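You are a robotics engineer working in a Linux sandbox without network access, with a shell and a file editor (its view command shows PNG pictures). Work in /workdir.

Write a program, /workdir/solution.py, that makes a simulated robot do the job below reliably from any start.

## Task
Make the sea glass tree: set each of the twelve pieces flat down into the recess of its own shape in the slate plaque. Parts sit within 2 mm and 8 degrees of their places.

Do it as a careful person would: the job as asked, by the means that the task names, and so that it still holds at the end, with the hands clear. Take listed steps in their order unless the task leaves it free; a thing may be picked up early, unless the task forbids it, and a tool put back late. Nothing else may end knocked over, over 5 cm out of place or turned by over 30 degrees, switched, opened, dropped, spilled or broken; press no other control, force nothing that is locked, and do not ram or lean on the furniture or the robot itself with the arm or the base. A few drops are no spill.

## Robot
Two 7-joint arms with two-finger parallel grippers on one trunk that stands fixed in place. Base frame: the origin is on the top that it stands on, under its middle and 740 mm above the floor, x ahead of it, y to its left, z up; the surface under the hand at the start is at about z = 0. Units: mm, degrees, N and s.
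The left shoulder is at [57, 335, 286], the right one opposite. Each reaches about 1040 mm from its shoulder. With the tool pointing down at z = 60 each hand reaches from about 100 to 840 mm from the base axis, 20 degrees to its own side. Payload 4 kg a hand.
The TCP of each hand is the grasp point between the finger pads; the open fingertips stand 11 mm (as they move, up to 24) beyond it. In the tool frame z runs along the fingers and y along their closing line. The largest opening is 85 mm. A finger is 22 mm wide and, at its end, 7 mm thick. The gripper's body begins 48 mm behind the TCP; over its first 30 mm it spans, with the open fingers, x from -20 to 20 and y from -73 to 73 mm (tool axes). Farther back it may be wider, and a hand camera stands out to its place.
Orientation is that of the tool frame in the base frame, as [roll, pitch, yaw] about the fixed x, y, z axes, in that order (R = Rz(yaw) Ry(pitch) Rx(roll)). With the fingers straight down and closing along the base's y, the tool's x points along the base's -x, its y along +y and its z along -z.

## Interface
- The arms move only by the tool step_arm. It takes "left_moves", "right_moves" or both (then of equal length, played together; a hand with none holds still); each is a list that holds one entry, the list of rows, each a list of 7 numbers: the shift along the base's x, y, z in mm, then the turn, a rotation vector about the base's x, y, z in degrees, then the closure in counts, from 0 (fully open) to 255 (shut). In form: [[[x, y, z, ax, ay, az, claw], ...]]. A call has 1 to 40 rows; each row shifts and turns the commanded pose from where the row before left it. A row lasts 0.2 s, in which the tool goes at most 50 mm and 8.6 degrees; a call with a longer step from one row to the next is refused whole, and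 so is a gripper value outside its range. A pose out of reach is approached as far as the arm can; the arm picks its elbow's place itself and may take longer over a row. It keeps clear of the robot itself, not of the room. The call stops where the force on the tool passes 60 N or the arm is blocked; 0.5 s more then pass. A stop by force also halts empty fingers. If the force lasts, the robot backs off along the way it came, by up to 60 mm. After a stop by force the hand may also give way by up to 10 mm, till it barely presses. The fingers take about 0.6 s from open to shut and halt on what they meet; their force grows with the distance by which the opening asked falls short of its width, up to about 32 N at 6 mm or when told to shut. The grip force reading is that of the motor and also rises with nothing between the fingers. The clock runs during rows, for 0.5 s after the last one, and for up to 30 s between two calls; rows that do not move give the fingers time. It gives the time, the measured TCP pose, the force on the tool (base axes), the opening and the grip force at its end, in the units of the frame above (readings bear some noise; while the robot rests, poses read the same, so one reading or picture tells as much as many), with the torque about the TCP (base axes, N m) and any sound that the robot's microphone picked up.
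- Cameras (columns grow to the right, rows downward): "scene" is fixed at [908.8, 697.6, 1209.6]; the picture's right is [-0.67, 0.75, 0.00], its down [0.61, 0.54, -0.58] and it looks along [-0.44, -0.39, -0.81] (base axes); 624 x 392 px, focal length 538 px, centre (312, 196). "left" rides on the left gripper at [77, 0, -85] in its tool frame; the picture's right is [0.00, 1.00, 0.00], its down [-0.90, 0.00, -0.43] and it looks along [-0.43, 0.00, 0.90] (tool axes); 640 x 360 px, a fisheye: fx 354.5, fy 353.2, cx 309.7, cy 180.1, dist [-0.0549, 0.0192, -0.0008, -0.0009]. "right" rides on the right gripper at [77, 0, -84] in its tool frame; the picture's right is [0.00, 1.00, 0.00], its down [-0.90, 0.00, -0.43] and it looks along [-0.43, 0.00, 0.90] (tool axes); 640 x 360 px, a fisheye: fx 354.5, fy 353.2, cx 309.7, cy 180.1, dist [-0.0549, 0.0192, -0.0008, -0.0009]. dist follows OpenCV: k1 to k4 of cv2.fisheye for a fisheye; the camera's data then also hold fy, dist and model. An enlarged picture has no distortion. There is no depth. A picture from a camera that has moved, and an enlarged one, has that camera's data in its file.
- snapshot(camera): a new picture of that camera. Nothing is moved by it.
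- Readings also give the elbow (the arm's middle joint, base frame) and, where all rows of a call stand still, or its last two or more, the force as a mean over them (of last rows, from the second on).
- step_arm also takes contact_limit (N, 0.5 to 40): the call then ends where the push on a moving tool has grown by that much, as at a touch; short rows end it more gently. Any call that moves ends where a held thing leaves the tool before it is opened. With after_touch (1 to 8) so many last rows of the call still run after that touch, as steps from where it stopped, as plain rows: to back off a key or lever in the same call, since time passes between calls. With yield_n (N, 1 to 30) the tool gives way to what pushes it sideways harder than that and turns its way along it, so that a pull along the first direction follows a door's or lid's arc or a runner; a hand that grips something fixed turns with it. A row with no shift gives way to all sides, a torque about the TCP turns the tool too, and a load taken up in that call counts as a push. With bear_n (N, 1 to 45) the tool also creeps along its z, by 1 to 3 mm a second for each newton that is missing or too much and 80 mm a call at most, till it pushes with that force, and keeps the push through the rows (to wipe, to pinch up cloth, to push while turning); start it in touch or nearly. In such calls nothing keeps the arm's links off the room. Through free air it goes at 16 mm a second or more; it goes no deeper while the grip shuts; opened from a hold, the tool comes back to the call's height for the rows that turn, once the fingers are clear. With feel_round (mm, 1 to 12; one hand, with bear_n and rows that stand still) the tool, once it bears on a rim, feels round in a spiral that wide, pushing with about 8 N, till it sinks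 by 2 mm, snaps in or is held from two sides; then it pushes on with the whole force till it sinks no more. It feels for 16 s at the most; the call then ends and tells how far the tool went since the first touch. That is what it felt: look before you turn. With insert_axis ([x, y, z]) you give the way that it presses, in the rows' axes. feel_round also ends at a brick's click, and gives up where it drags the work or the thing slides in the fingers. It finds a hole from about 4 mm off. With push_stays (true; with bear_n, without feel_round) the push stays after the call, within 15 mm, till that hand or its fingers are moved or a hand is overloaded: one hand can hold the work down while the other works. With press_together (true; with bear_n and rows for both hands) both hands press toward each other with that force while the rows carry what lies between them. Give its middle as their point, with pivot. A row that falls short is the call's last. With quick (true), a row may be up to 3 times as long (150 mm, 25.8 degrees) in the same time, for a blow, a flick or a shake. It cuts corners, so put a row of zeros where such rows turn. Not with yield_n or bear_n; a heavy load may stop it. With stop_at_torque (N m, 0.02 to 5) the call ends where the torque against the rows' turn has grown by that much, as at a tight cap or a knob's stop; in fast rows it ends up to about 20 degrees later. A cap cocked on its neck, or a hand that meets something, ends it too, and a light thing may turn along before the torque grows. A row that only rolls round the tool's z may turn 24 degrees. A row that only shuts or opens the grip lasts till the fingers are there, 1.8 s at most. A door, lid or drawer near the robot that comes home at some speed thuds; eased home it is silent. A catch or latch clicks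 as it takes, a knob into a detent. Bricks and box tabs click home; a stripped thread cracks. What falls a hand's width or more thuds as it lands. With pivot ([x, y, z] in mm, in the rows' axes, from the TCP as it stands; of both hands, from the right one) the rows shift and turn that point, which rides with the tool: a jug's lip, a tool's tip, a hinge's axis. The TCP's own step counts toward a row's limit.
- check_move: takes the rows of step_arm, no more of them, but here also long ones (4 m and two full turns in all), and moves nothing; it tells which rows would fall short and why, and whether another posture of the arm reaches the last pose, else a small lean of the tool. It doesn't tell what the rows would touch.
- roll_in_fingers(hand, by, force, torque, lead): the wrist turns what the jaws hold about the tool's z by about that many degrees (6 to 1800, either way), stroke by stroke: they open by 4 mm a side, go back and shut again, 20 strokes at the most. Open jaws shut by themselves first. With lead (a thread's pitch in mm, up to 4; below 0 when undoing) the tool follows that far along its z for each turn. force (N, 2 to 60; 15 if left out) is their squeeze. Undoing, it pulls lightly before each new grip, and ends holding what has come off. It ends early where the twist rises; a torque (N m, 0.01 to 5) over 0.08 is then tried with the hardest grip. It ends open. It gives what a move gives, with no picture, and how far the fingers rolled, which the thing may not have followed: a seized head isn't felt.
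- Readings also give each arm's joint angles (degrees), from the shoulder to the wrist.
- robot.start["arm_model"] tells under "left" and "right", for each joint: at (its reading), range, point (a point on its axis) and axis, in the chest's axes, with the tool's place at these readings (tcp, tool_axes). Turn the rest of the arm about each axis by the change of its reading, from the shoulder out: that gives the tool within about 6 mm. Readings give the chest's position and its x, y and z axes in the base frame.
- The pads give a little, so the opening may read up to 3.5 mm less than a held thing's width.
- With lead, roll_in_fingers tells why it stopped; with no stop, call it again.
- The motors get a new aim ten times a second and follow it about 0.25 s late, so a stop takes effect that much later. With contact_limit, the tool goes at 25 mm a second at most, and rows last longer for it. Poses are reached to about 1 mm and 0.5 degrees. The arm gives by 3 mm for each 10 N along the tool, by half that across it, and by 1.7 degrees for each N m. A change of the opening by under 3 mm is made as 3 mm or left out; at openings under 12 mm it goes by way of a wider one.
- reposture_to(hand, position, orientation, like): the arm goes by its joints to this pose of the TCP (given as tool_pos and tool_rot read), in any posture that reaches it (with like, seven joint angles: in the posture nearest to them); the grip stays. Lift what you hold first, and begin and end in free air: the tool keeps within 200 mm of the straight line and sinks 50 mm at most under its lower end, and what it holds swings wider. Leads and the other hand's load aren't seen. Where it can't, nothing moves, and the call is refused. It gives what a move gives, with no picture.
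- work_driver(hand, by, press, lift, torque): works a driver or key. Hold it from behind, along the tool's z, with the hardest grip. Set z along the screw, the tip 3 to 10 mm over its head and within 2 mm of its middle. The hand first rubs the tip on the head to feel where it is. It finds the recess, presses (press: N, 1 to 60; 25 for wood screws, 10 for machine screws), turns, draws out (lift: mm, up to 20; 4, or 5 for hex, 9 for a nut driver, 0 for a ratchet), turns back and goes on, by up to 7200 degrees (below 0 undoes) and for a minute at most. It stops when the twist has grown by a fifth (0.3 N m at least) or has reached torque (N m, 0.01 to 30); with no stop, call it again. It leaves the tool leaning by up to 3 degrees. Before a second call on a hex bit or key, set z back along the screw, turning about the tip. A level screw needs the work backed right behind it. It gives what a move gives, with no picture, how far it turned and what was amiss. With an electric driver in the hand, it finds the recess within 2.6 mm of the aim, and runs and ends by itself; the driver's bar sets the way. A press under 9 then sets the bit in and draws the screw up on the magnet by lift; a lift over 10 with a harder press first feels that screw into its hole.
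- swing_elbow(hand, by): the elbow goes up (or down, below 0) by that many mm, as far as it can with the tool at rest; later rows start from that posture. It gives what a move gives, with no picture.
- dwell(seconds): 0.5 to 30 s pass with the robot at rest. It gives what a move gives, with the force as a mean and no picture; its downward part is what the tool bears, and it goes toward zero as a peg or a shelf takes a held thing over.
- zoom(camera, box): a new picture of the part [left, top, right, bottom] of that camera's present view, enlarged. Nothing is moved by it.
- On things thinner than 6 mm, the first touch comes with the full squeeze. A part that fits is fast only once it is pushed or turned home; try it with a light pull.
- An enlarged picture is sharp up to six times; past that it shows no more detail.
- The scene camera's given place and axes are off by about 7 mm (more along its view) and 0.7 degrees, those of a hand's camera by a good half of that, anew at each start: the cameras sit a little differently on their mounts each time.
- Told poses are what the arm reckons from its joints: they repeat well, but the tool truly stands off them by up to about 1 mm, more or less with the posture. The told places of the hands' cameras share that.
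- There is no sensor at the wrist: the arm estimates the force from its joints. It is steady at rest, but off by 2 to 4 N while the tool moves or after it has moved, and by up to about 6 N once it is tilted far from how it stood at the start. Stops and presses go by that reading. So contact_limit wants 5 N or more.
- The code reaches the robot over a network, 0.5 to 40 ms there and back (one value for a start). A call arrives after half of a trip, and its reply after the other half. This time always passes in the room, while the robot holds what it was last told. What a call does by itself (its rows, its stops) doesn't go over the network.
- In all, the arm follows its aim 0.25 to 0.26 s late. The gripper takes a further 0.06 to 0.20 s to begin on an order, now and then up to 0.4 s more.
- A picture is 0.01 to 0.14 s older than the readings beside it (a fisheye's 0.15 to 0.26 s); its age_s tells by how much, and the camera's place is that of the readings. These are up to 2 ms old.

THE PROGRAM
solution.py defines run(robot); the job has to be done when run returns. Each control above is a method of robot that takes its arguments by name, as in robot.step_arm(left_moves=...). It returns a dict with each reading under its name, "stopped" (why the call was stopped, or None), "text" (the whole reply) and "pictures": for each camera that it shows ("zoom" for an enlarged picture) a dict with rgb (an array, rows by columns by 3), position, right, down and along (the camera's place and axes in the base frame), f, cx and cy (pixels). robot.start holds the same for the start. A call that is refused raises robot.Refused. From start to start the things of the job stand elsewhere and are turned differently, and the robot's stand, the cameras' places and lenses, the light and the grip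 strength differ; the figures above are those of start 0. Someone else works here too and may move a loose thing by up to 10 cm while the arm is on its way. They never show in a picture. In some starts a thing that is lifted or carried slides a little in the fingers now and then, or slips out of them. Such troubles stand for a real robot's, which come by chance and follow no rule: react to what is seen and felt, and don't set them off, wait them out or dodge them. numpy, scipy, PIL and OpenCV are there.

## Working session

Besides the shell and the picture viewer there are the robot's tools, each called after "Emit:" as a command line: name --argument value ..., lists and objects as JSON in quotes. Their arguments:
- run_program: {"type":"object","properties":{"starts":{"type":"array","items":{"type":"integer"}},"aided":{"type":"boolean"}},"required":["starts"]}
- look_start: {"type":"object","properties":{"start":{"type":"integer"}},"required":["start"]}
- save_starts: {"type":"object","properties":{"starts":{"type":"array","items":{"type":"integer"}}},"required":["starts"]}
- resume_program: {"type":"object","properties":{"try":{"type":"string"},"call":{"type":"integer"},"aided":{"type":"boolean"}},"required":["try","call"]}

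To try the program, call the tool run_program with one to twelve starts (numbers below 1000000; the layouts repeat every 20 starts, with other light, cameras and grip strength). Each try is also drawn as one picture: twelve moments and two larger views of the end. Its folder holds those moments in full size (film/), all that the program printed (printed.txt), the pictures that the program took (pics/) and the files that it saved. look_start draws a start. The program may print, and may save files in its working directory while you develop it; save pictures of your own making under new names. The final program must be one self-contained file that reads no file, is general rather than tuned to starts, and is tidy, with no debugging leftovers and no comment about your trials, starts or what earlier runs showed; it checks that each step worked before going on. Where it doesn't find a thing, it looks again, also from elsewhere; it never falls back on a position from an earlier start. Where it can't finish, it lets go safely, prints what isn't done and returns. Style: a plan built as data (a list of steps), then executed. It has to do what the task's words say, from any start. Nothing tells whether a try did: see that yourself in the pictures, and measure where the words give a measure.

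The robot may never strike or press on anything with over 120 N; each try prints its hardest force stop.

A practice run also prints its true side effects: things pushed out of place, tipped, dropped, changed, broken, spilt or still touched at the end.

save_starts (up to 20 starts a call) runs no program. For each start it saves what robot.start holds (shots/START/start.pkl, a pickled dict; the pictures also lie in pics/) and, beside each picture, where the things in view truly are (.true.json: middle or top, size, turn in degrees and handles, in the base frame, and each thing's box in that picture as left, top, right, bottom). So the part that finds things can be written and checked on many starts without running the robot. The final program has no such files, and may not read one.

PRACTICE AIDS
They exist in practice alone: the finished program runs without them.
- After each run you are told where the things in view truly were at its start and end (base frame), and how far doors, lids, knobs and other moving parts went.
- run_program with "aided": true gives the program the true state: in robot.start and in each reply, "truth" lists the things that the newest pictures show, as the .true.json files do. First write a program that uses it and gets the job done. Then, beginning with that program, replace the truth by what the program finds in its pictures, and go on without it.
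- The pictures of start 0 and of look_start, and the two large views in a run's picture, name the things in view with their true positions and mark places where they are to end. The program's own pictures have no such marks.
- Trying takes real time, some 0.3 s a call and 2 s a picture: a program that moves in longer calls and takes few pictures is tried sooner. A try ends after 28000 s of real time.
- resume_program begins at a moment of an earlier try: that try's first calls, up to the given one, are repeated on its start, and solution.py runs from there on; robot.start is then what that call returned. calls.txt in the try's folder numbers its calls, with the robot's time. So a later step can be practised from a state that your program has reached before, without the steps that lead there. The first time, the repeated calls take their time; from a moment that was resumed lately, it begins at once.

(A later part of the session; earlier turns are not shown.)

View /workdir/pics/a.png

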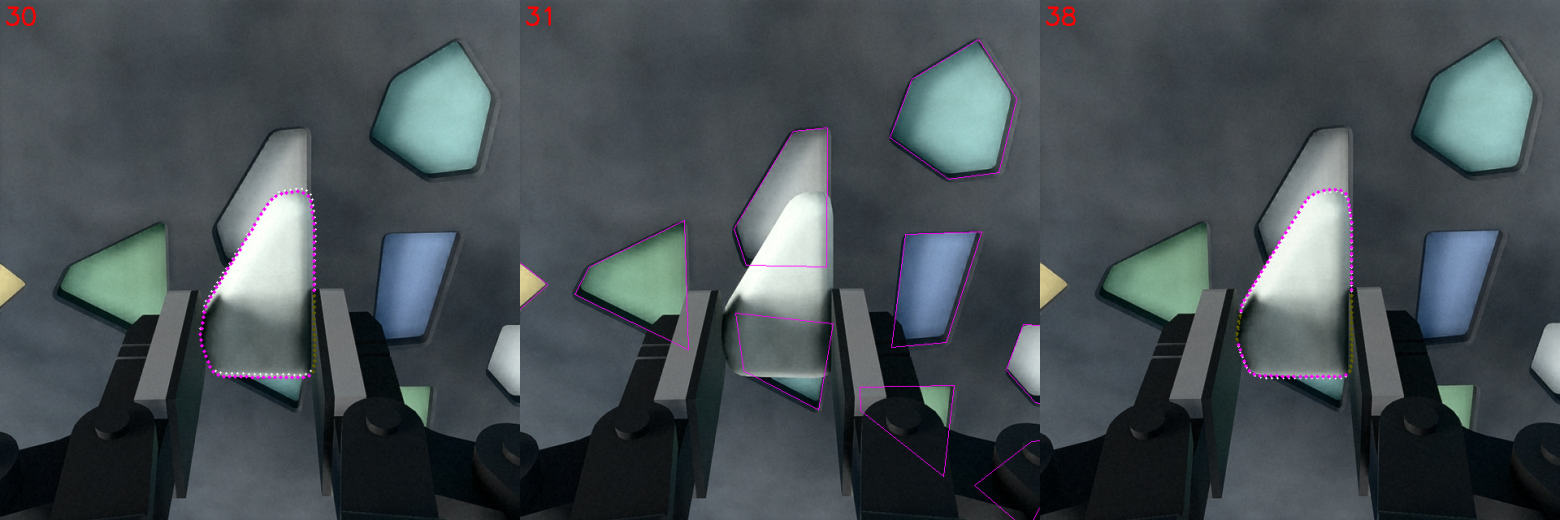

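```bash
cd /workdir && wc -l src/*.py && cat src/00_head.py src/10_geom.py src/20_things.py
```

```text
   27 src/00_head.py
   88 src/10_geom.py
  189 src/20_things.py
  421 src/30_vision.py
   95 src/35_chart.py
  226 src/40_arm.py
   89 src/50_grasps.py
  225 src/60_scene.py
  515 src/70_job.py
 1875 total
"""Sea glass tree: sets twelve glass pieces into their recesses in a slate plaque.

Units are mm, degrees and N; poses are 4x4 matrices in the robot's base frame.
"""
import contextlib
import functools
import itertools
import warnings
from dataclasses import dataclass, field

import cv2
import numpy as np
from scipy import ndimage
from scipy.optimize import least_squares
from scipy.spatial.transform import Rotation

warnings.filterwarnings("ignore", message="Gimbal lock")


class Trouble(Exception):
    """A step did not work out."""


class OutOfReach(Trouble):
    """An arm did not get to where it was sent."""


# ---------------------------------------------------------------- geometry

X, Y, Z = np.eye(3)


def norm(v):
    return np.linalg.norm(v, axis=-1)


def unit(v):
    v = np.asarray(v, float)
    return v / np.maximum(norm(v), 1e-12)[..., None]


def pose(position=(0, 0, 0), rotation=np.eye(3)):
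    position, rotation = np.asarray(position, float), np.asarray(rotation, float)
    result = np.zeros(np.broadcast_shapes(position.shape[:-1], rotation.shape[:-2]) + (4, 4))
    result[..., :3, :3], result[..., :3, 3], result[..., 3, 3] = rotation, position, 1
    return result


def turn(axis, degrees=1.0):
    """Rotation matrices about an axis; a rotation vector may be given alone."""
    vector = np.asarray(axis, float) * np.asarray(degrees, float)[..., None]
    flat = Rotation.from_rotvec(vector.reshape(-1, 3), degrees=True).as_matrix()
    return flat.reshape(vector.shape + (3,))


def turn_vector(rotation):
    return Rotation.from_matrix(rotation).as_rotvec(degrees=True)


def inverse(frame):
    back = np.swapaxes(frame[..., :3, :3], -1, -2)
    return pose(-(back @ frame[..., :3, 3:])[..., 0], back)


def apply(frame, points):
    return np.asarray(points) @ np.swapaxes(frame[..., :3, :3], -1, -2) + frame[..., None, :3, 3]


def shifted(frame, by):
    return pose(frame[..., :3, 3] + by, frame[..., :3, :3])


def backed(tool, by):
    """The tool drawn back along its fingers."""
    return shifted(tool, -by * tool[..., :3, 2])


def nudged(frame, change):
    """The frame shifted by change[:3] and turned about its own origin by change[3:]."""
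    change = np.asarray(change, float)
    return pose(frame[..., :3, 3] + change[..., :3], turn(change[..., 3:]) @ frame[..., :3, :3])


def difference(start, end):
    """The change that nudges start to end."""
    return np.r_[end[:3, 3] - start[:3, 3], turn_vector(end[:3, :3] @ start[:3, :3].T)]


def near(a, b, mm, degrees):
    change = difference(a, b)
    return norm(change[:3]) <= mm and norm(change[3:]) <= degrees


def angle(a, b):
    return np.degrees(np.arccos(np.clip(np.sum(unit(a) * unit(b), -1), -1, 1)))


def swing(a, b):
    """The rotation vector of the shortest turn from direction a to direction b."""
    return unit(np.cross(a, b) + 1e-9 * X) * angle(a, b)[..., None]


def flat_pose(x, y, z, yaw):
    return pose((x, y, z), turn(Z, yaw))


def yaw_of(frame):
    return np.degrees(np.arctan2(frame[1, 0], frame[0, 0]))


def combinations(*values):
    """One array for each list of values; together they run through all combinations."""
    return np.array(list(itertools.product(*values)), float).T


# ---------------------------------------------------------------- the things of the job

# The recesses' corners in the plaque's frame. A name begins with the piece's colour.
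RECESSES = {
    "yellow star": [(19.1, 112.9), (5.5, 132.9), (-10.5, 130.8), (-17.9, 113.9), (0.0, 93.8)],
    "green tip": [(6.6, 80.6), (-3.3, 86.1), (-23.3, 52.2), (22.4, 51.1)],
    "aqua wedge": [(-9.1, 36.8), (-31.5, 34.7), (-47.4, 9.3), (-12.3, 6.1)],
    "white wedge": [(50.9, 11.1), (49.8, 20.4), (20.2, 36.8), (8.2, 33.5), (8.2, 9.1)],
    "green sail": [(-36.2, -35.8), (-37.3, -4.2), (-47.5, -5.3), (-77.9, -37.9)],
    "blue bar": [(19.7, -13.4), (-20.9, -13.3), (-18.7, -30.8), (20.8, -36.0)],
    "aqua hexagon": [(75.1, -26.3), (64.5, -10.4), (48.7, -6.2), (37.2, -23.9), (39.3, -37.9),
                     (60.3, -39.0)],
    "aqua sail": [(-60.3, -66.7), (-82.1, -50.0), (-106.7, -74.6), (-59.2, -82.0)],
    "white block": [(-11.3, -79.8), (-11.2, -54.4), (-29.3, -52.3), (-42.9, -64.7), (-42.9, -84.0)],
    "green pentagon": [(49.0, -76.7), (41.5, -58.4), (15.6, -55.3), (6.0, -70.3), (20.7, -83.0)],
    "blue sail": [(107.8, -82.0), (78.2, -49.3), (66.3, -53.6), (64.2, -82.0)],
    "brown trunk": [(19.9, -125.9), (12.5, -100.4), (-12.6, -101.4), (-22.2, -127.0)],
}
PLAQUE_SIZE, BOARD_SIZE = (236, 284, 16), (170, 240, 18)
RECESS_FLOOR, RECESS_LIP = 11.1, 15.0
THICKNESS, CLEARANCE, CORNER_CUT = 12.5, 0.95, 3.25
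# A piece's rounded side: (height from its middle, inset from its outline).
PROFILE = ((-6.25, 1.2), (-6.05, 0.6), (-5.55, 0.17), (-4.8, 0.0),
           (4.15, 0.0), (5.2, 0.22), (5.95, 0.8), (6.25, 1.6))


def sides_of(polygon):
    """Outward normals of a counter-clockwise polygon's sides, and their distances."""
    along = unit(np.roll(polygon, -1, 0) - polygon)
    normals = np.c_[along[:, 1], -along[:, 0]]
    return normals, np.sum(normals * polygon, 1)


def inset(polygon, by):
    normals = sides_of(polygon)[0]
    before = np.roll(normals, 1, 0)
    return polygon - by * (normals + before) / (1 + np.sum(normals * before, 1))[:, None]


def side_points(polygon, spacing, skip):
    """Points along a polygon's sides, clear of the corners, and the outward normals there."""
    points, normals = [], []
    for a, b, normal in zip(polygon, np.roll(polygon, -1, 0), sides_of(polygon)[0]):
        length = norm(b - a)
        along = np.linspace(skip, length - skip, max(int((length - 2 * skip) / spacing) + 1, 2))
        points += list(a + along[:, None] * (b - a) / length)
        normals += [normal] * len(along)
    return np.array(points), np.array(normals)


def at_height(points, z):
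    return np.c_[points, np.broadcast_to(z, len(points))]


class Solid:
    """A convex prism: a polygon between two heights in a frame."""

    def __init__(self, polygon, low, high, frame=np.eye(4), normals=None):
        normals = sides_of(polygon)[0] if normals is None else normals
        rotation = frame[:3, :3]
        self.frame = frame
        self.corners = apply(frame, np.r_[at_height(polygon, low), at_height(polygon, high)])
        self.normals = np.r_[at_height(normals, 0), [Z, -Z]] @ rotation.T
        self.offsets = (self.corners @ self.normals.T).max(0)
        self.edges = np.r_[np.cross(self.normals[:-2], rotation[:, 2]), [rotation[:, 2]]]
        self.middle = self.corners.mean(0)
        self.radius = norm(self.corners - self.middle).max()

    def outside(self, points):
        """How far points lie outside; negative inside."""
        return (points @ self.normals.T - self.offsets).max(-1)

    def hides(self, points, eye, margin=0.6):
        rays = eye - points
        start = (points + 2 * unit(rays)) @ self.normals.T - self.offsets - margin
        slope = rays @ self.normals.T
        crossing = -start / np.where(np.abs(slope) < 1e-9, 1e-9, slope)
        enter = np.where(slope < 0, crossing, 0).max(-1)
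        leave = np.where(slope >= 0, crossing, 1).min(-1)
        return np.maximum(enter, 0) < leave


def rectangle(half_x, half_y):
    return np.array([(1, -1), (1, 1), (-1, 1), (-1, -1)], float) * (half_x, half_y)


def slab(frame, size):
    return Solid(rectangle(size[0] / 2, size[1] / 2), -30, size[2], frame)


def post(x, y, radius, height):
    return Solid(radius * turn(Z, np.arange(0, 360, 30))[:, :2, 0], 0, height, pose((x, y, 0)))


ROBOT_FEET = [post(60, 330, 50, 360), post(60, -330, 50, 360), post(0, 0, 60, 360)]
TABLE = Solid(rectangle(2000, 2000), -500, 0)


class Piece:
    """A piece's shape, in a frame at its middle with z out of its upper face."""

    def __init__(self, name):
        self.name, self.colour = name, name.split()[0]
        self.recess = np.array(RECESSES[name])
        moments = cv2.moments(self.recess.astype(np.float32))
        middle = np.array([moments["m10"], moments["m01"]]) / moments["m00"]
        self.seat = pose((*middle, RECESS_FLOOR + THICKNESS / 2))
        self.normals = sides_of(self.recess)[0]
        corners = inset(self.recess - middle, CLEARANCE)[:, None]
        back, ahead = (unit(np.roll(corners, by, 0) - corners) for by in (1, -1))
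        share = np.linspace(0, 1, 5)[:, None]
        curves = corners + CORNER_CUT * ((1 - share) ** 2 * back + share ** 2 * ahead)
        spokes = unit(share * ahead - (1 - share) * back)[..., ::-1] * (1, -1)
        self.outline, self.tips = curves.reshape(-1, 2), curves[:, 2]
        self.rim = side_points(inset(self.recess - middle, CLEARANCE + 0.5), 1, 2)
        self.facets = np.r_[self.normals, spokes[:, 2]]
        self.skin = np.concatenate([at_height((curves - by * spokes).reshape(-1, 2), z)
                                    for z, by in PROFILE])

    def solid(self, frame):
        return Solid(self.outline, -THICKNESS / 2, THICKNESS / 2, frame, self.facets)


PIECES = [Piece(name) for name in RECESSES]

# The gripper: the pads' half width and length, and the shape of the rest.
PAD_HALF, PAD_LENGTH = 11.0, 37.5


def tip_depth(width):
    """How far the fingertips stand beyond the TCP at this opening."""
    return np.sqrt(57.0 ** 2 - ((np.asarray(width) - 11.9) / 2) ** 2) - 32.2


def hand_boxes(shut, wide):
    """Boxes (lowest corners, highest corners) in the tool frame that hold the hand while its
    opening goes from shut to wide. The two pads come first, then the rest of the fingers."""
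    shut, wide = np.broadcast_arrays(np.asarray(shut, float), np.asarray(wide, float))
    tip, inner, outer, same = tip_depth(shut), shut / 2, wide / 2, np.ones_like(shut)
    boxes = []
    for half, near_side, far_side, first, last in ((PAD_HALF, 0, 7.5, 0, PAD_LENGTH),
                                                   (8, 7, 14.5, 5, 40), (15, 1, 33, 38, 58)):
        for sign in (1, -1):
            sides = np.sort([sign * (inner + near_side), sign * (outer + far_side)], 0)
            boxes.append([(-half * same, sides[0], tip_depth(wide) - last),
                          (half * same, sides[1], tip - first)])
    reach = np.minimum(outer + 48, 75)
    boxes.append([(-20 * same, -reach, -90 * same), (20 * same, reach, tip - 56)])
    for low, high in (((-56, -40, -135), (40, 40, -72)), ((40, -23, -115), (98, 23, -72)),
                      ((-47, -47, -310), (47, 47, -130)), ((0, -48, -165), (78, 48, -120))):
        boxes.append([[value * same for value in corner] for corner in (low, high)])
    return np.moveaxis(np.array(boxes), (1, 0, 2), (0, -2, -1))


def hand_solids(tool, width, gap=0.0):
    solids = []
    for low, high in zip(*hand_boxes(width, width + 2 * gap)):
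        polygon = rectangle(*(high - low)[:2] / 2) + (low + high)[:2] / 2
        solids.append(Solid(polygon, low[2], high[2], tool))
    return solids


def lowest(tools, boxes):
    """The height of the hand's lowest point at each tool pose."""
    up = tools[..., None, 2, :3]
    return tools[..., 2, 3] + np.minimum(boxes[0] * up, boxes[1] * up).sum(-1).min(-1)


def clearance(tools, boxes, solids, enough=8.0):
    """How far the hand at least stays from the solids at each tool pose, up to enough."""
    shape = (len(tools), *boxes.shape[-2:])
    middle, half = (np.broadcast_to((boxes[1] + sign * boxes[0]) / 2, shape) for sign in (1, -1))
    back, room = inverse(tools), np.full(len(tools), enough)
    for solid in solids:
        away = norm(np.maximum(np.abs(apply(back, [solid.middle]) - middle) - half, 0)).min(1)
        close = np.flatnonzero((away < solid.radius + enough) & (room > 0))
        if len(close) == 0:
            continue
        rotations = tools[close, :3, :3]
        crossed = np.cross((solid.edges @ rotations)[:, :, None], np.eye(3)).reshape(len(close), -1, 3)
        axes = np.concatenate([np.broadcast_to(np.eye(3), rotations.shape), solid.normals @ rotations,
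                               unit(crossed)], 1).swapaxes(1, 2)
        heights = apply(back[close], solid.corners) @ axes
        centres = middle[close] @ axes
        gaps = np.maximum(centres - heights.max(1)[:, None], heights.min(1)[:, None] - centres)
        room[close] = np.minimum(room[close], (gaps - half[close] @ np.abs(axes)).max(2).min(1))
    return room
```

```bash
cd /workdir && cat src/30_vision.py
```

```text
# ---------------------------------------------------------------- pictures


class View:
    """An enlarged picture with its camera's pose and what may block its sight."""

    def __init__(self, picture, correction=np.eye(4), screens=()):
        axes = np.array([picture["right"], picture["down"], picture["along"]]).T
        self.told = pose(picture["position"], Rotation.from_matrix(axes).as_matrix())
        self.camera = self.told @ correction
        self.focal, self.centre = picture["f"], np.array([picture["cx"], picture["cy"]])
        self.size = np.array(picture["rgb"].shape[1::-1])
        self.screens = list(screens)
        self.rgb = cv2.GaussianBlur(picture["rgb"].astype(np.float32), (0, 0), 0.9)

    @property
    def eye(self):
        return self.camera[:3, 3]

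    def project(self, points):
        local = (points - self.eye) @ self.camera[:3, :3]
        return local[..., :2] / np.maximum(local[..., 2:], 1) * self.focal + self.centre

    def rays(self, pixels):
        local = (pixels - self.centre) / self.focal
        return unit(np.concatenate([local, np.ones_like(local[..., :1])], -1) @ self.camera[:3, :3].T)

    def sample(self, points):
        """The picture's colours at a two-dimensional array of points."""
        pixels = self.project(points).astype(np.float32)
        return cv2.remap(self.rgb, pixels, None, cv2.INTER_LINEAR, borderMode=cv2.BORDER_REPLICATE)

    def sees(self, points, solids=(), margin=0.6):
        pixels = self.project(points)
        seen = np.all((pixels > 4) & (pixels < self.size - 5), -1)
        for solid in [*self.screens, *solids]:
            seen &= ~solid.hides(points, self.eye, margin)
        return seen


def tones_of(rgb):
    """Colours as lightness, redness and blueness, on a scale on which shade changes only the first."""
    red, green, blue = np.moveaxis(np.log(rgb + 12), -1, 0)
    return np.stack([(red + green + blue) / 3, red - green, blue - green], -1)


def likeness(tones, colour):
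    """How much each pixel leans to a colour; only contrasts in it have a meaning."""
    light, red, blue = np.moveaxis(tones, -1, 0)
    if colour == "green":
        return np.clip(np.minimum(-red, 0.25 * red - blue), -0.02, 0.3)
    if colour == "aqua":
        return np.clip(np.minimum(-0.45 * red - np.abs(blue) * 1.4, -0.5 * red + blue), -0.02, 0.2)
    if colour == "blue":
        return np.clip(blue + 0.12 * red + 0.08 * (light - 5), 0.05, 0.55)
    if colour == "brown":
        return np.clip(red + 0.1 * blue, 0.12, 0.45)
    if colour == "yellow":
        return np.clip(np.minimum(-0.22 * blue - 0.9 * np.abs(red - 0.04) + 0.15, -blue), 0, 0.35)
    return np.clip(0.3 * (light - 4.8) - 0.8 * np.hypot(red - 0.01, blue + 0.02), -0.2, 0.3)


# ---------------------------------------------------------------- fitting models to edges


@dataclass
class Fit:
    frame: np.ndarray
    error: float        # typical distance of the model's edges from the picture's, in mm
    seen: float         # share of the model's edges that is in sight
    piece: Piece = None
    doubt: float = 0.0  # the error, and what else speaks against this pose


def peak_offsets(evidence, steps):
    """Where each row of evidence peaks, between its samples."""
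    best = evidence[:, 1:-1].argmax(1) + 1
    before, top, after = (evidence[np.arange(len(best)), best + i] for i in (-1, 0, 1))
    between = np.clip(0.5 * (after - before) / np.maximum(2 * top - before - after, 1e-9), -1, 1)
    return steps[best] + between * (steps[1] - steps[0])


def fit_edges(views, frame, measure, reaches, freedom, slack=0.35):
    """Moves a frame till a model's edges lie on those in the pictures.

    measure(view, frame, reach) gives edge points, their normals across the line of sight, how
    far along these the picture's edge lies, and the share seen. freedom is how far the frame
    is expected to be off: three shifts and three turns, or a matrix with such moves as columns.
    """
    start, count = frame, len(views)
    freedom = np.diag(freedom) if np.ndim(freedom) == 1 else freedom
    stiffness = np.eye(6 + 3 * count) / slack ** 2
    stiffness[:6, :6] = np.linalg.inv(freedom @ freedom.T)
    state = np.zeros(6 + 3 * count)
    for reach in reaches:
        rows, offsets, shares = [], [], []
        for i, view in enumerate(views):
            own = slice(6 + 3 * i, 9 + 3 * i)
            there = shifted(frame, state[own])
            points, normals, found, share = measure(view, there, reach)
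            row = np.zeros((len(points), len(state)))
            row[:, :3] = row[:, own] = normals
            row[:, 3:6] = np.radians(np.cross(points - there[:3, 3], normals))
            rows.append(row)
            offsets.append(found)
            shares.append(share)
        rows, offsets = np.concatenate(rows), np.concatenate(offsets)
        if len(rows) < 10:
            return Fit(start, 9.0, 0.0)
        step = np.zeros(len(state))
        for scale in (1.0, 0.5, 0.25, 0.15):
            spread = max(scale * reach, 0.15)
            weights = 6 / (1 + ((offsets - rows @ step) / spread) ** 2) ** 2
            step = np.linalg.solve(rows.T @ (rows * weights[:, None]) + stiffness,
                                   rows.T @ (weights * offsets) - stiffness @ state)
        frame = nudged(frame, step[:6])
        state = np.r_[difference(start, frame), (state + step)[6:]]
    error = np.minimum(np.abs(offsets - rows @ step), 0.8).mean()
    return Fit(frame, float(error), float(np.mean(shares)))


def measure_sides(view, frame, reach, points, normals, heights, signal, solids):
    """Finds upright sides where signal(rgb) falls outward. heights are those of the edge
    that shows where the normal points to the camera and where it points away."""
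    outward = at_height(normals, 0) @ frame[:3, :3].T
    facing = np.sum(outward * (view.eye - apply(frame, at_height(points, 0))), 1) > 0
    points = apply(frame, at_height(points, np.where(facing, *heights)))
    seen = view.sees(points, solids, 1.0 + reach / 2)
    if not seen.any():
        return points[seen], outward[seen], np.zeros(0), 0.0
    points, outward = points[seen], outward[seen]
    across = unit(np.cross(np.cross(frame[:3, 2], outward), points - view.eye))
    across *= np.sign(np.sum(across * outward, 1))[:, None]
    steps = np.linspace(-reach, reach, 41)
    values = signal(view.sample(points[:, None] + steps[:, None] * across[:, None]))
    fall = -ndimage.gaussian_filter1d(values, 1.0, axis=1, order=1, mode="nearest")
    return points, across, peak_offsets(fall, steps), seen.mean()


SURE, PASSABLE = 0.22, 0.32     # errors of fits, in mm
# How far a frame is free to move in a fit.
LEVEL = np.array([20, 20, 0.01, 0.001, 0.001, 10])
RESTING = np.array([20, 20, 0.3, 0.05, 0.05, 10])
FREE = np.array([20, 20, 20, 10, 10, 10.0])


def fit_plaque(views, frame, pieces, seated=(), solids=(), reaches=(3, 2, 1.5, 1), freedom=LEVEL):
    """Fits the plaque by the bright floors of these pieces' recesses, or by the seated pieces."""
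    points, normals, heights = [], [], []
    for piece in pieces:
        there, outward = side_points(inset(piece.recess, CLEARANCE * (piece in seated)), 2.5, 2.2)
        levels = (RECESS_LIP, RECESS_FLOOR + (THICKNESS - 1) * (piece in seated))
        points, normals, heights = [*points, *there], [*normals, *outward], heights + [levels] * len(there)

    def measure(view, there, reach):
        return measure_sides(view, there, reach, np.array(points), np.array(normals), np.transpose(heights),
                             lambda rgb: rgb.mean(-1), solids)

    return fit_edges(views, frame, measure, reaches, freedom)


def fit_board(views, frame, solids=(), reaches=(8, 4, 2, 1.5)):
    """Fits a board by the rim of its bright, warm top."""
    points, normals = side_points(rectangle(BOARD_SIZE[0] / 2, BOARD_SIZE[1] / 2), 6, 6)

    def measure(view, there, reach):
        return measure_sides(view, there, reach, points, normals, (BOARD_SIZE[2] - 0.2,) * 2,
                             lambda rgb: rgb[..., 0], solids)

    return fit_edges(views, frame, measure, reaches, LEVEL, slack=1.0)


# ---------------------------------------------------------------- fitting pieces

TONE_WEIGHTS = np.float32([0.3, 1.3, 1.0])
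SHRINK = 4


def palette(tones, count):
    """A few tones that stand for all of these."""
    tones = tones[::max(len(tones) // 1500, 1)] * TONE_WEIGHTS
    chosen = [np.median(tones, 0)]
    distances = norm(tones - chosen[0])
    for _ in range(count - 1):
        chosen.append(tones[np.argsort(distances)[int(0.985 * (len(tones) - 1))]])
        distances = np.minimum(distances, norm(tones - chosen[-1]))
    return np.array(chosen)


def belonging(tones, inner, outer):
    """From -1 to 1: whether tones are nearer to the inner palette than to the outer."""
    flat = (tones * TONE_WEIGHTS).reshape(-1, 3)
    mine, other = (np.sqrt(np.maximum(((flat ** 2).sum(1)[:, None] - 2 * flat @ p.T
                                       + (p ** 2).sum(1)).min(1), 0)) for p in (inner, outer))
    return ((other - mine) / (other + mine + 0.02)).reshape(tones.shape[:-1])


def contour(view, piece, frame, count=72):
    """Points of the piece on its outline in a view, and the outward normals there."""
    skin = apply(frame, piece.skin)
    pixels = view.project(skin)
    hull = cv2.convexHull(pixels.astype(np.float32), returnPoints=False)[:, 0]
    hull = np.r_[hull, hull[0]]
    arc = np.r_[0, np.cumsum(norm(np.diff(pixels[hull], axis=0)))]
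    places = (np.arange(count) + 0.5) / count * arc[-1]
    index = np.searchsorted(arc, places) - 1
    first, along = skin[hull[index]], np.diff(skin[hull], axis=0)[index]
    points = first + along * ((places - arc[index]) / np.diff(arc)[index])[:, None]
    normals = unit(np.cross(along, points - view.eye))
    return points, normals * np.sign(np.sum(normals * (points - frame[:3, 3]), 1))[:, None]


def fit_piece(views, piece, frame, solids=(), reaches=(3, 2, 1.5, 1.2, 1.2), freedom=FREE):
    """Fits a piece by its outline, told from its surroundings by their tones."""

    def measure(view, there, reach):
        points, normals = contour(view, piece, there)
        seen = view.sees(points, solids) & view.sees(points - normals, solids)
        if seen.sum() < 8:
            return points[:0], normals[:0], np.zeros(0), 0.0
        points, normals = points[seen], normals[seen]
        middle = there[:3, 3] + 0 * points
        deep = points - 0.6 * reach * normals
        inner = deep[:, None] + np.linspace(0, 0.8, 8)[:, None] * (middle - deep)[:, None]
        outer = points[:, None] + (0.6 * reach + np.arange(8) * 0.5)[:, None] * normals[:, None]
        inner, outer = (palette(tones_of(view.sample(places)).reshape(-1, 3), count)
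                        for places, count in ((inner, 8), (outer, 14)))
        steps = np.linspace(-reach, reach, 33)
        rgb = view.sample(points[:, None] + steps[:, None] * normals[:, None])
        region = np.cumsum(belonging(tones_of(rgb), inner, outer), 1) * (steps[1] - steps[0])
        change = norm(ndimage.gaussian_filter1d(rgb, 1.0, axis=1, order=1, mode="nearest"))
        change /= change.max(1, keepdims=True) + 1e-6
        return points, normals, peak_offsets(region + 0.8 * change, steps), seen.mean()

    fit = fit_edges(views, frame, measure, reaches, freedom)
    fit.piece, fit.doubt = piece, fit.error
    return fit


def blob(view, colour, point):
    """The pixels of the coloured thing that shows near a point, or None."""
    tones = tones_of(cv2.resize(view.rgb, tuple(view.size // SHRINK), interpolation=cv2.INTER_AREA))
    rows, columns = np.indices(tones.shape[:2])
    pixels = np.stack([columns, rows], -1) * SHRINK + (SHRINK - 1) / 2
    rays = view.rays(pixels)
    there = view.eye + rays * norm(point - view.eye)
    free = view.sees(there, margin=1.5)
    away = norm(there - point)
    score = cv2.GaussianBlur(likeness(tones, colour), (0, 0), 1.5)
    if (free & (away < 14)).sum() < 30 or (free & (away > 30)).sum() < 30:
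        return None
    top = np.percentile(score[free & (away < 14)], 85)
    ground = np.percentile(score[free & (away > 30)], 80)
    mask = free & (score > (top + ground) / 2)
    for _ in range(3):
        labels = ndimage.label(ndimage.binary_opening(mask & (away < 36), iterations=2))[0]
        votes = np.bincount(labels[away < 14], minlength=2)
        if votes[1:].max() < 10:
            return None
        mask = labels == votes[1:].argmax() + 1
        core = ndimage.binary_erosion(mask, iterations=2)
        middle = there[mask].mean(0)
        around = (free & (norm(there - middle) > 20) & ~ndimage.binary_dilation(mask, iterations=8)
                  & (score < (top + ground) / 2))
        if core.sum() < 10 or around.sum() < 30:
            return None
        kept, mask = mask, free & (belonging(tones, palette(tones[core], 6), palette(tones[around], 20)) > 0)
    return pixels[kept]


def trial_rotations():
    """Rotations spread over all the ways a piece can lie, stand or lean."""
    tips = [(0, 0), (180, 0)] + [(tilt, heading) for tilt in range(18, 180, 18)
                                 for heading in np.linspace(0, 360, int(20 * np.sin(np.radians(tilt))) + 1,
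                                                            endpoint=False)]
    tilt, heading = np.array(tips).T
    tipped = turn(Z, heading) @ turn(Y, tilt)
    return (tipped[:, None] @ turn(Z, np.arange(0, 360, 15))).reshape(-1, 3, 3)


TRIAL_ROTATIONS = trial_rotations()


def touching_poses(piece, normals, offsets, count=5):
    """Poses in which a piece best touches some planes from within, with their costs."""
    corners = np.r_[at_height(piece.tips, -5.5), at_height(piece.tips, 5.1)]

    def misfit(rotations, places):
        turned = corners @ np.swapaxes(rotations, 1, 2)
        heights = turned @ normals.T
        levers = np.take_along_axis(turned, heights.argmax(1)[..., None], 1)
        return offsets - heights.max(1) - places @ normals.T, levers

    def cost(gaps):
        return np.log1p((gaps / np.where(gaps > 0, 0.8, 1.2)) ** 2).mean(1)

    rotations = TRIAL_ROTATIONS
    gaps = misfit(rotations, np.zeros((len(rotations), 3)))[0]
    places = gaps @ np.linalg.pinv(normals).T
    best = np.argsort(cost(gaps - places @ normals.T))[:150]
    rotations, places = rotations[best], places[best]
    for _ in range(8):
        gaps, levers = misfit(rotations, places)
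        rows = np.concatenate([np.broadcast_to(normals, levers.shape),
                               np.radians(np.cross(levers, normals))], -1)
        weighted = np.swapaxes(rows / (1 + gaps ** 2)[..., None], 1, 2)
        steps = np.linalg.solve(weighted @ rows + 0.02 * np.eye(6), weighted @ gaps[..., None])[..., 0]
        rotations, places = turn(steps[:, 3:]) @ rotations, places + steps[:, :3]
    costs, frames, result = cost(misfit(rotations, places)[0]), pose(places, rotations), []
    for i in np.argsort(costs):
        if not any(near(frames[i], other, 99, 20) for _, other in result):
            result.append((costs[i], frames[i]))
            if len(result) == count:
                break
    return result


def blob_guesses(views, pieces, point, count):
    """Pieces and poses that fill the outlines of the coloured thing near a point."""
    normals, offsets = [], []
    for view in views:
        pixels = blob(view, pieces[0].colour, point)
        if pixels is not None:
            spokes = turn(Z, np.arange(0, 360, 15))[:, :2, 0]
            touching = pixels[(pixels @ spokes.T).argmax(0)] + spokes * SHRINK / 2
            normals.append(unit(np.cross(view.rays(touching + spokes[:, ::-1] * (-1, 1)), view.rays(touching))))
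            offsets.append(normals[-1] @ view.eye)
    if len(normals) < 2:
        return []
    normals, offsets = np.concatenate(normals), np.concatenate(offsets)
    found = [(cost, piece, frame) for piece in pieces
             for cost, frame in touching_poses(piece, normals, offsets, count)]
    return [(piece, frame) for _, piece, frame in sorted(found, key=lambda guess: guess[0])[:count]]


def edge_field(views, cells, height):
    """How clearly the views show an edge at each cell of a level, and which way it runs: as a
    vector at twice the angle of its normal."""
    total = 0
    for view in views:
        points = np.dstack([cells, np.full(cells.shape[:2], height)])
        rgb = cv2.GaussianBlur(view.sample(points), (0, 0), 1.0)
        slopes = np.gradient(rgb, axis=0) + 1j * np.gradient(rgb, axis=1)
        power = (np.abs(slopes) ** 2).sum(-1)
        total = total + view.sees(points) * (slopes ** 2).sum(-1) / (power + 8 * np.median(power) + 0.1)
    return cv2.GaussianBlur(np.dstack([total.real, total.imag]).astype(np.float32), (0, 0), 1.8) / len(views)


def flat_guesses(views, pieces, point, count=4):
    """Pieces and poses in which they lie flat with their upper rims on edges in the views."""
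    step, found = 0.5, []
    line = np.arange(-48, 48.1, step)
    cells = point[:2] + np.stack(np.meshgrid(line, line, indexing="ij"), -1)
    for level in (0, BOARD_SIZE[2] - 0.5):
        edges = edge_field(views, cells, level + THICKNESS - 1)[::2, ::2]
        for piece, tip, yaw in itertools.product(pieces, (0, 180), range(0, 360, 5)):
            rotation = turn(Z, yaw) @ turn(X, tip)
            points, normals = (part @ rotation[:2, :2].T for part in piece.rim)
            doubled = (normals @ (1, 1j)) ** 2
            pattern = np.zeros((61, 61, 2), np.float32)
            np.add.at(pattern, tuple(np.round(points.T + 30).astype(int)), np.c_[doubled.real, doubled.imag])
            scores = cv2.matchTemplate(edges, pattern, cv2.TM_CCORR) / len(points)
            cell = np.array(np.unravel_index(scores.argmax(), scores.shape))
            found.append((scores.max(), piece, pose((*cells[tuple(2 * (cell + 30))], level + THICKNESS / 2), rotation)))
    result = []
    for _, piece, frame in sorted(found, key=lambda guess: -guess[0]):
        if not any(piece is other and near(frame, there, 6, 20) for other, there in result):
            result.append((piece, frame))
            if len(result) == count:
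                break
    return result


def level_at(point, supports):
    """The height of the surface under a point."""
    return max(solid.corners[:, 2].max() for solid in supports if solid.outside(point * (1, 1, 0)) < 2)


def resting_pose(piece, frame, supports):
    """The pose near this one in which the piece lies on a face or stands on a side, or None."""
    downs = np.r_[[Z, -Z], at_height(piece.normals, 0)]
    leans = angle(downs @ frame[:3, :3].T, -Z) / np.where(downs[:, 2] == 0, 22, 35)
    down, (x, y, z) = downs[leans.argmin()], frame[:3, 3]
    height = level_at(frame[:3, 3], supports) + (piece.skin @ down).max()
    if leans.min() > 1 or abs(z - height) > 7:
        return None
    return pose((x, y, height), turn(swing(frame[:3, :3] @ down, -Z)) @ frame[:3, :3])


def gap_below(piece, frame, supports):
    """How far the piece floats clear of its supports; negative where it is sunk into one."""
    skin = apply(frame, piece.skin)
    return min(solid.outside(skin).min() for solid in supports)


def refine(views, piece, frame, supports, solids):
    """The more likely of a free fit and one that rests on a support; None if it is sunk in."""
    solids = supports[1:] + solids
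    fit = fit_piece(views, piece, frame, solids)
    gap = gap_below(piece, fit.frame, supports)
    fit.doubt = 1.15 * fit.error + 0.04 * np.clip(abs(gap) - 0.5, 1, 3.5)
    resting = resting_pose(piece, fit.frame, supports)
    if resting is not None:
        rested = fit_piece(views, piece, resting, solids, freedom=RESTING)
        fit = min(fit, rested, key=lambda other: other.doubt)
    return fit if gap_below(piece, fit.frame, supports) > -7 else None


def recognise(views, pieces, point, supports, solids):
    """Fits of these pieces, all of one colour, to the thing near a point; the best first.
    The search widens till one of them is sure."""
    searches = (lambda: blob_guesses(views, pieces, point, 6), lambda: flat_guesses(views, pieces, point),
                lambda: blob_guesses(views, pieces, point, 24)[6:])
    fits = []
    for search in searches:
        fits += filter(None, (refine(views, piece, frame, supports, solids) for piece, frame in search()))
        if any(fit.doubt < SURE for fit in fits):
            break
    return sorted(fits, key=lambda fit: fit.doubt)
```

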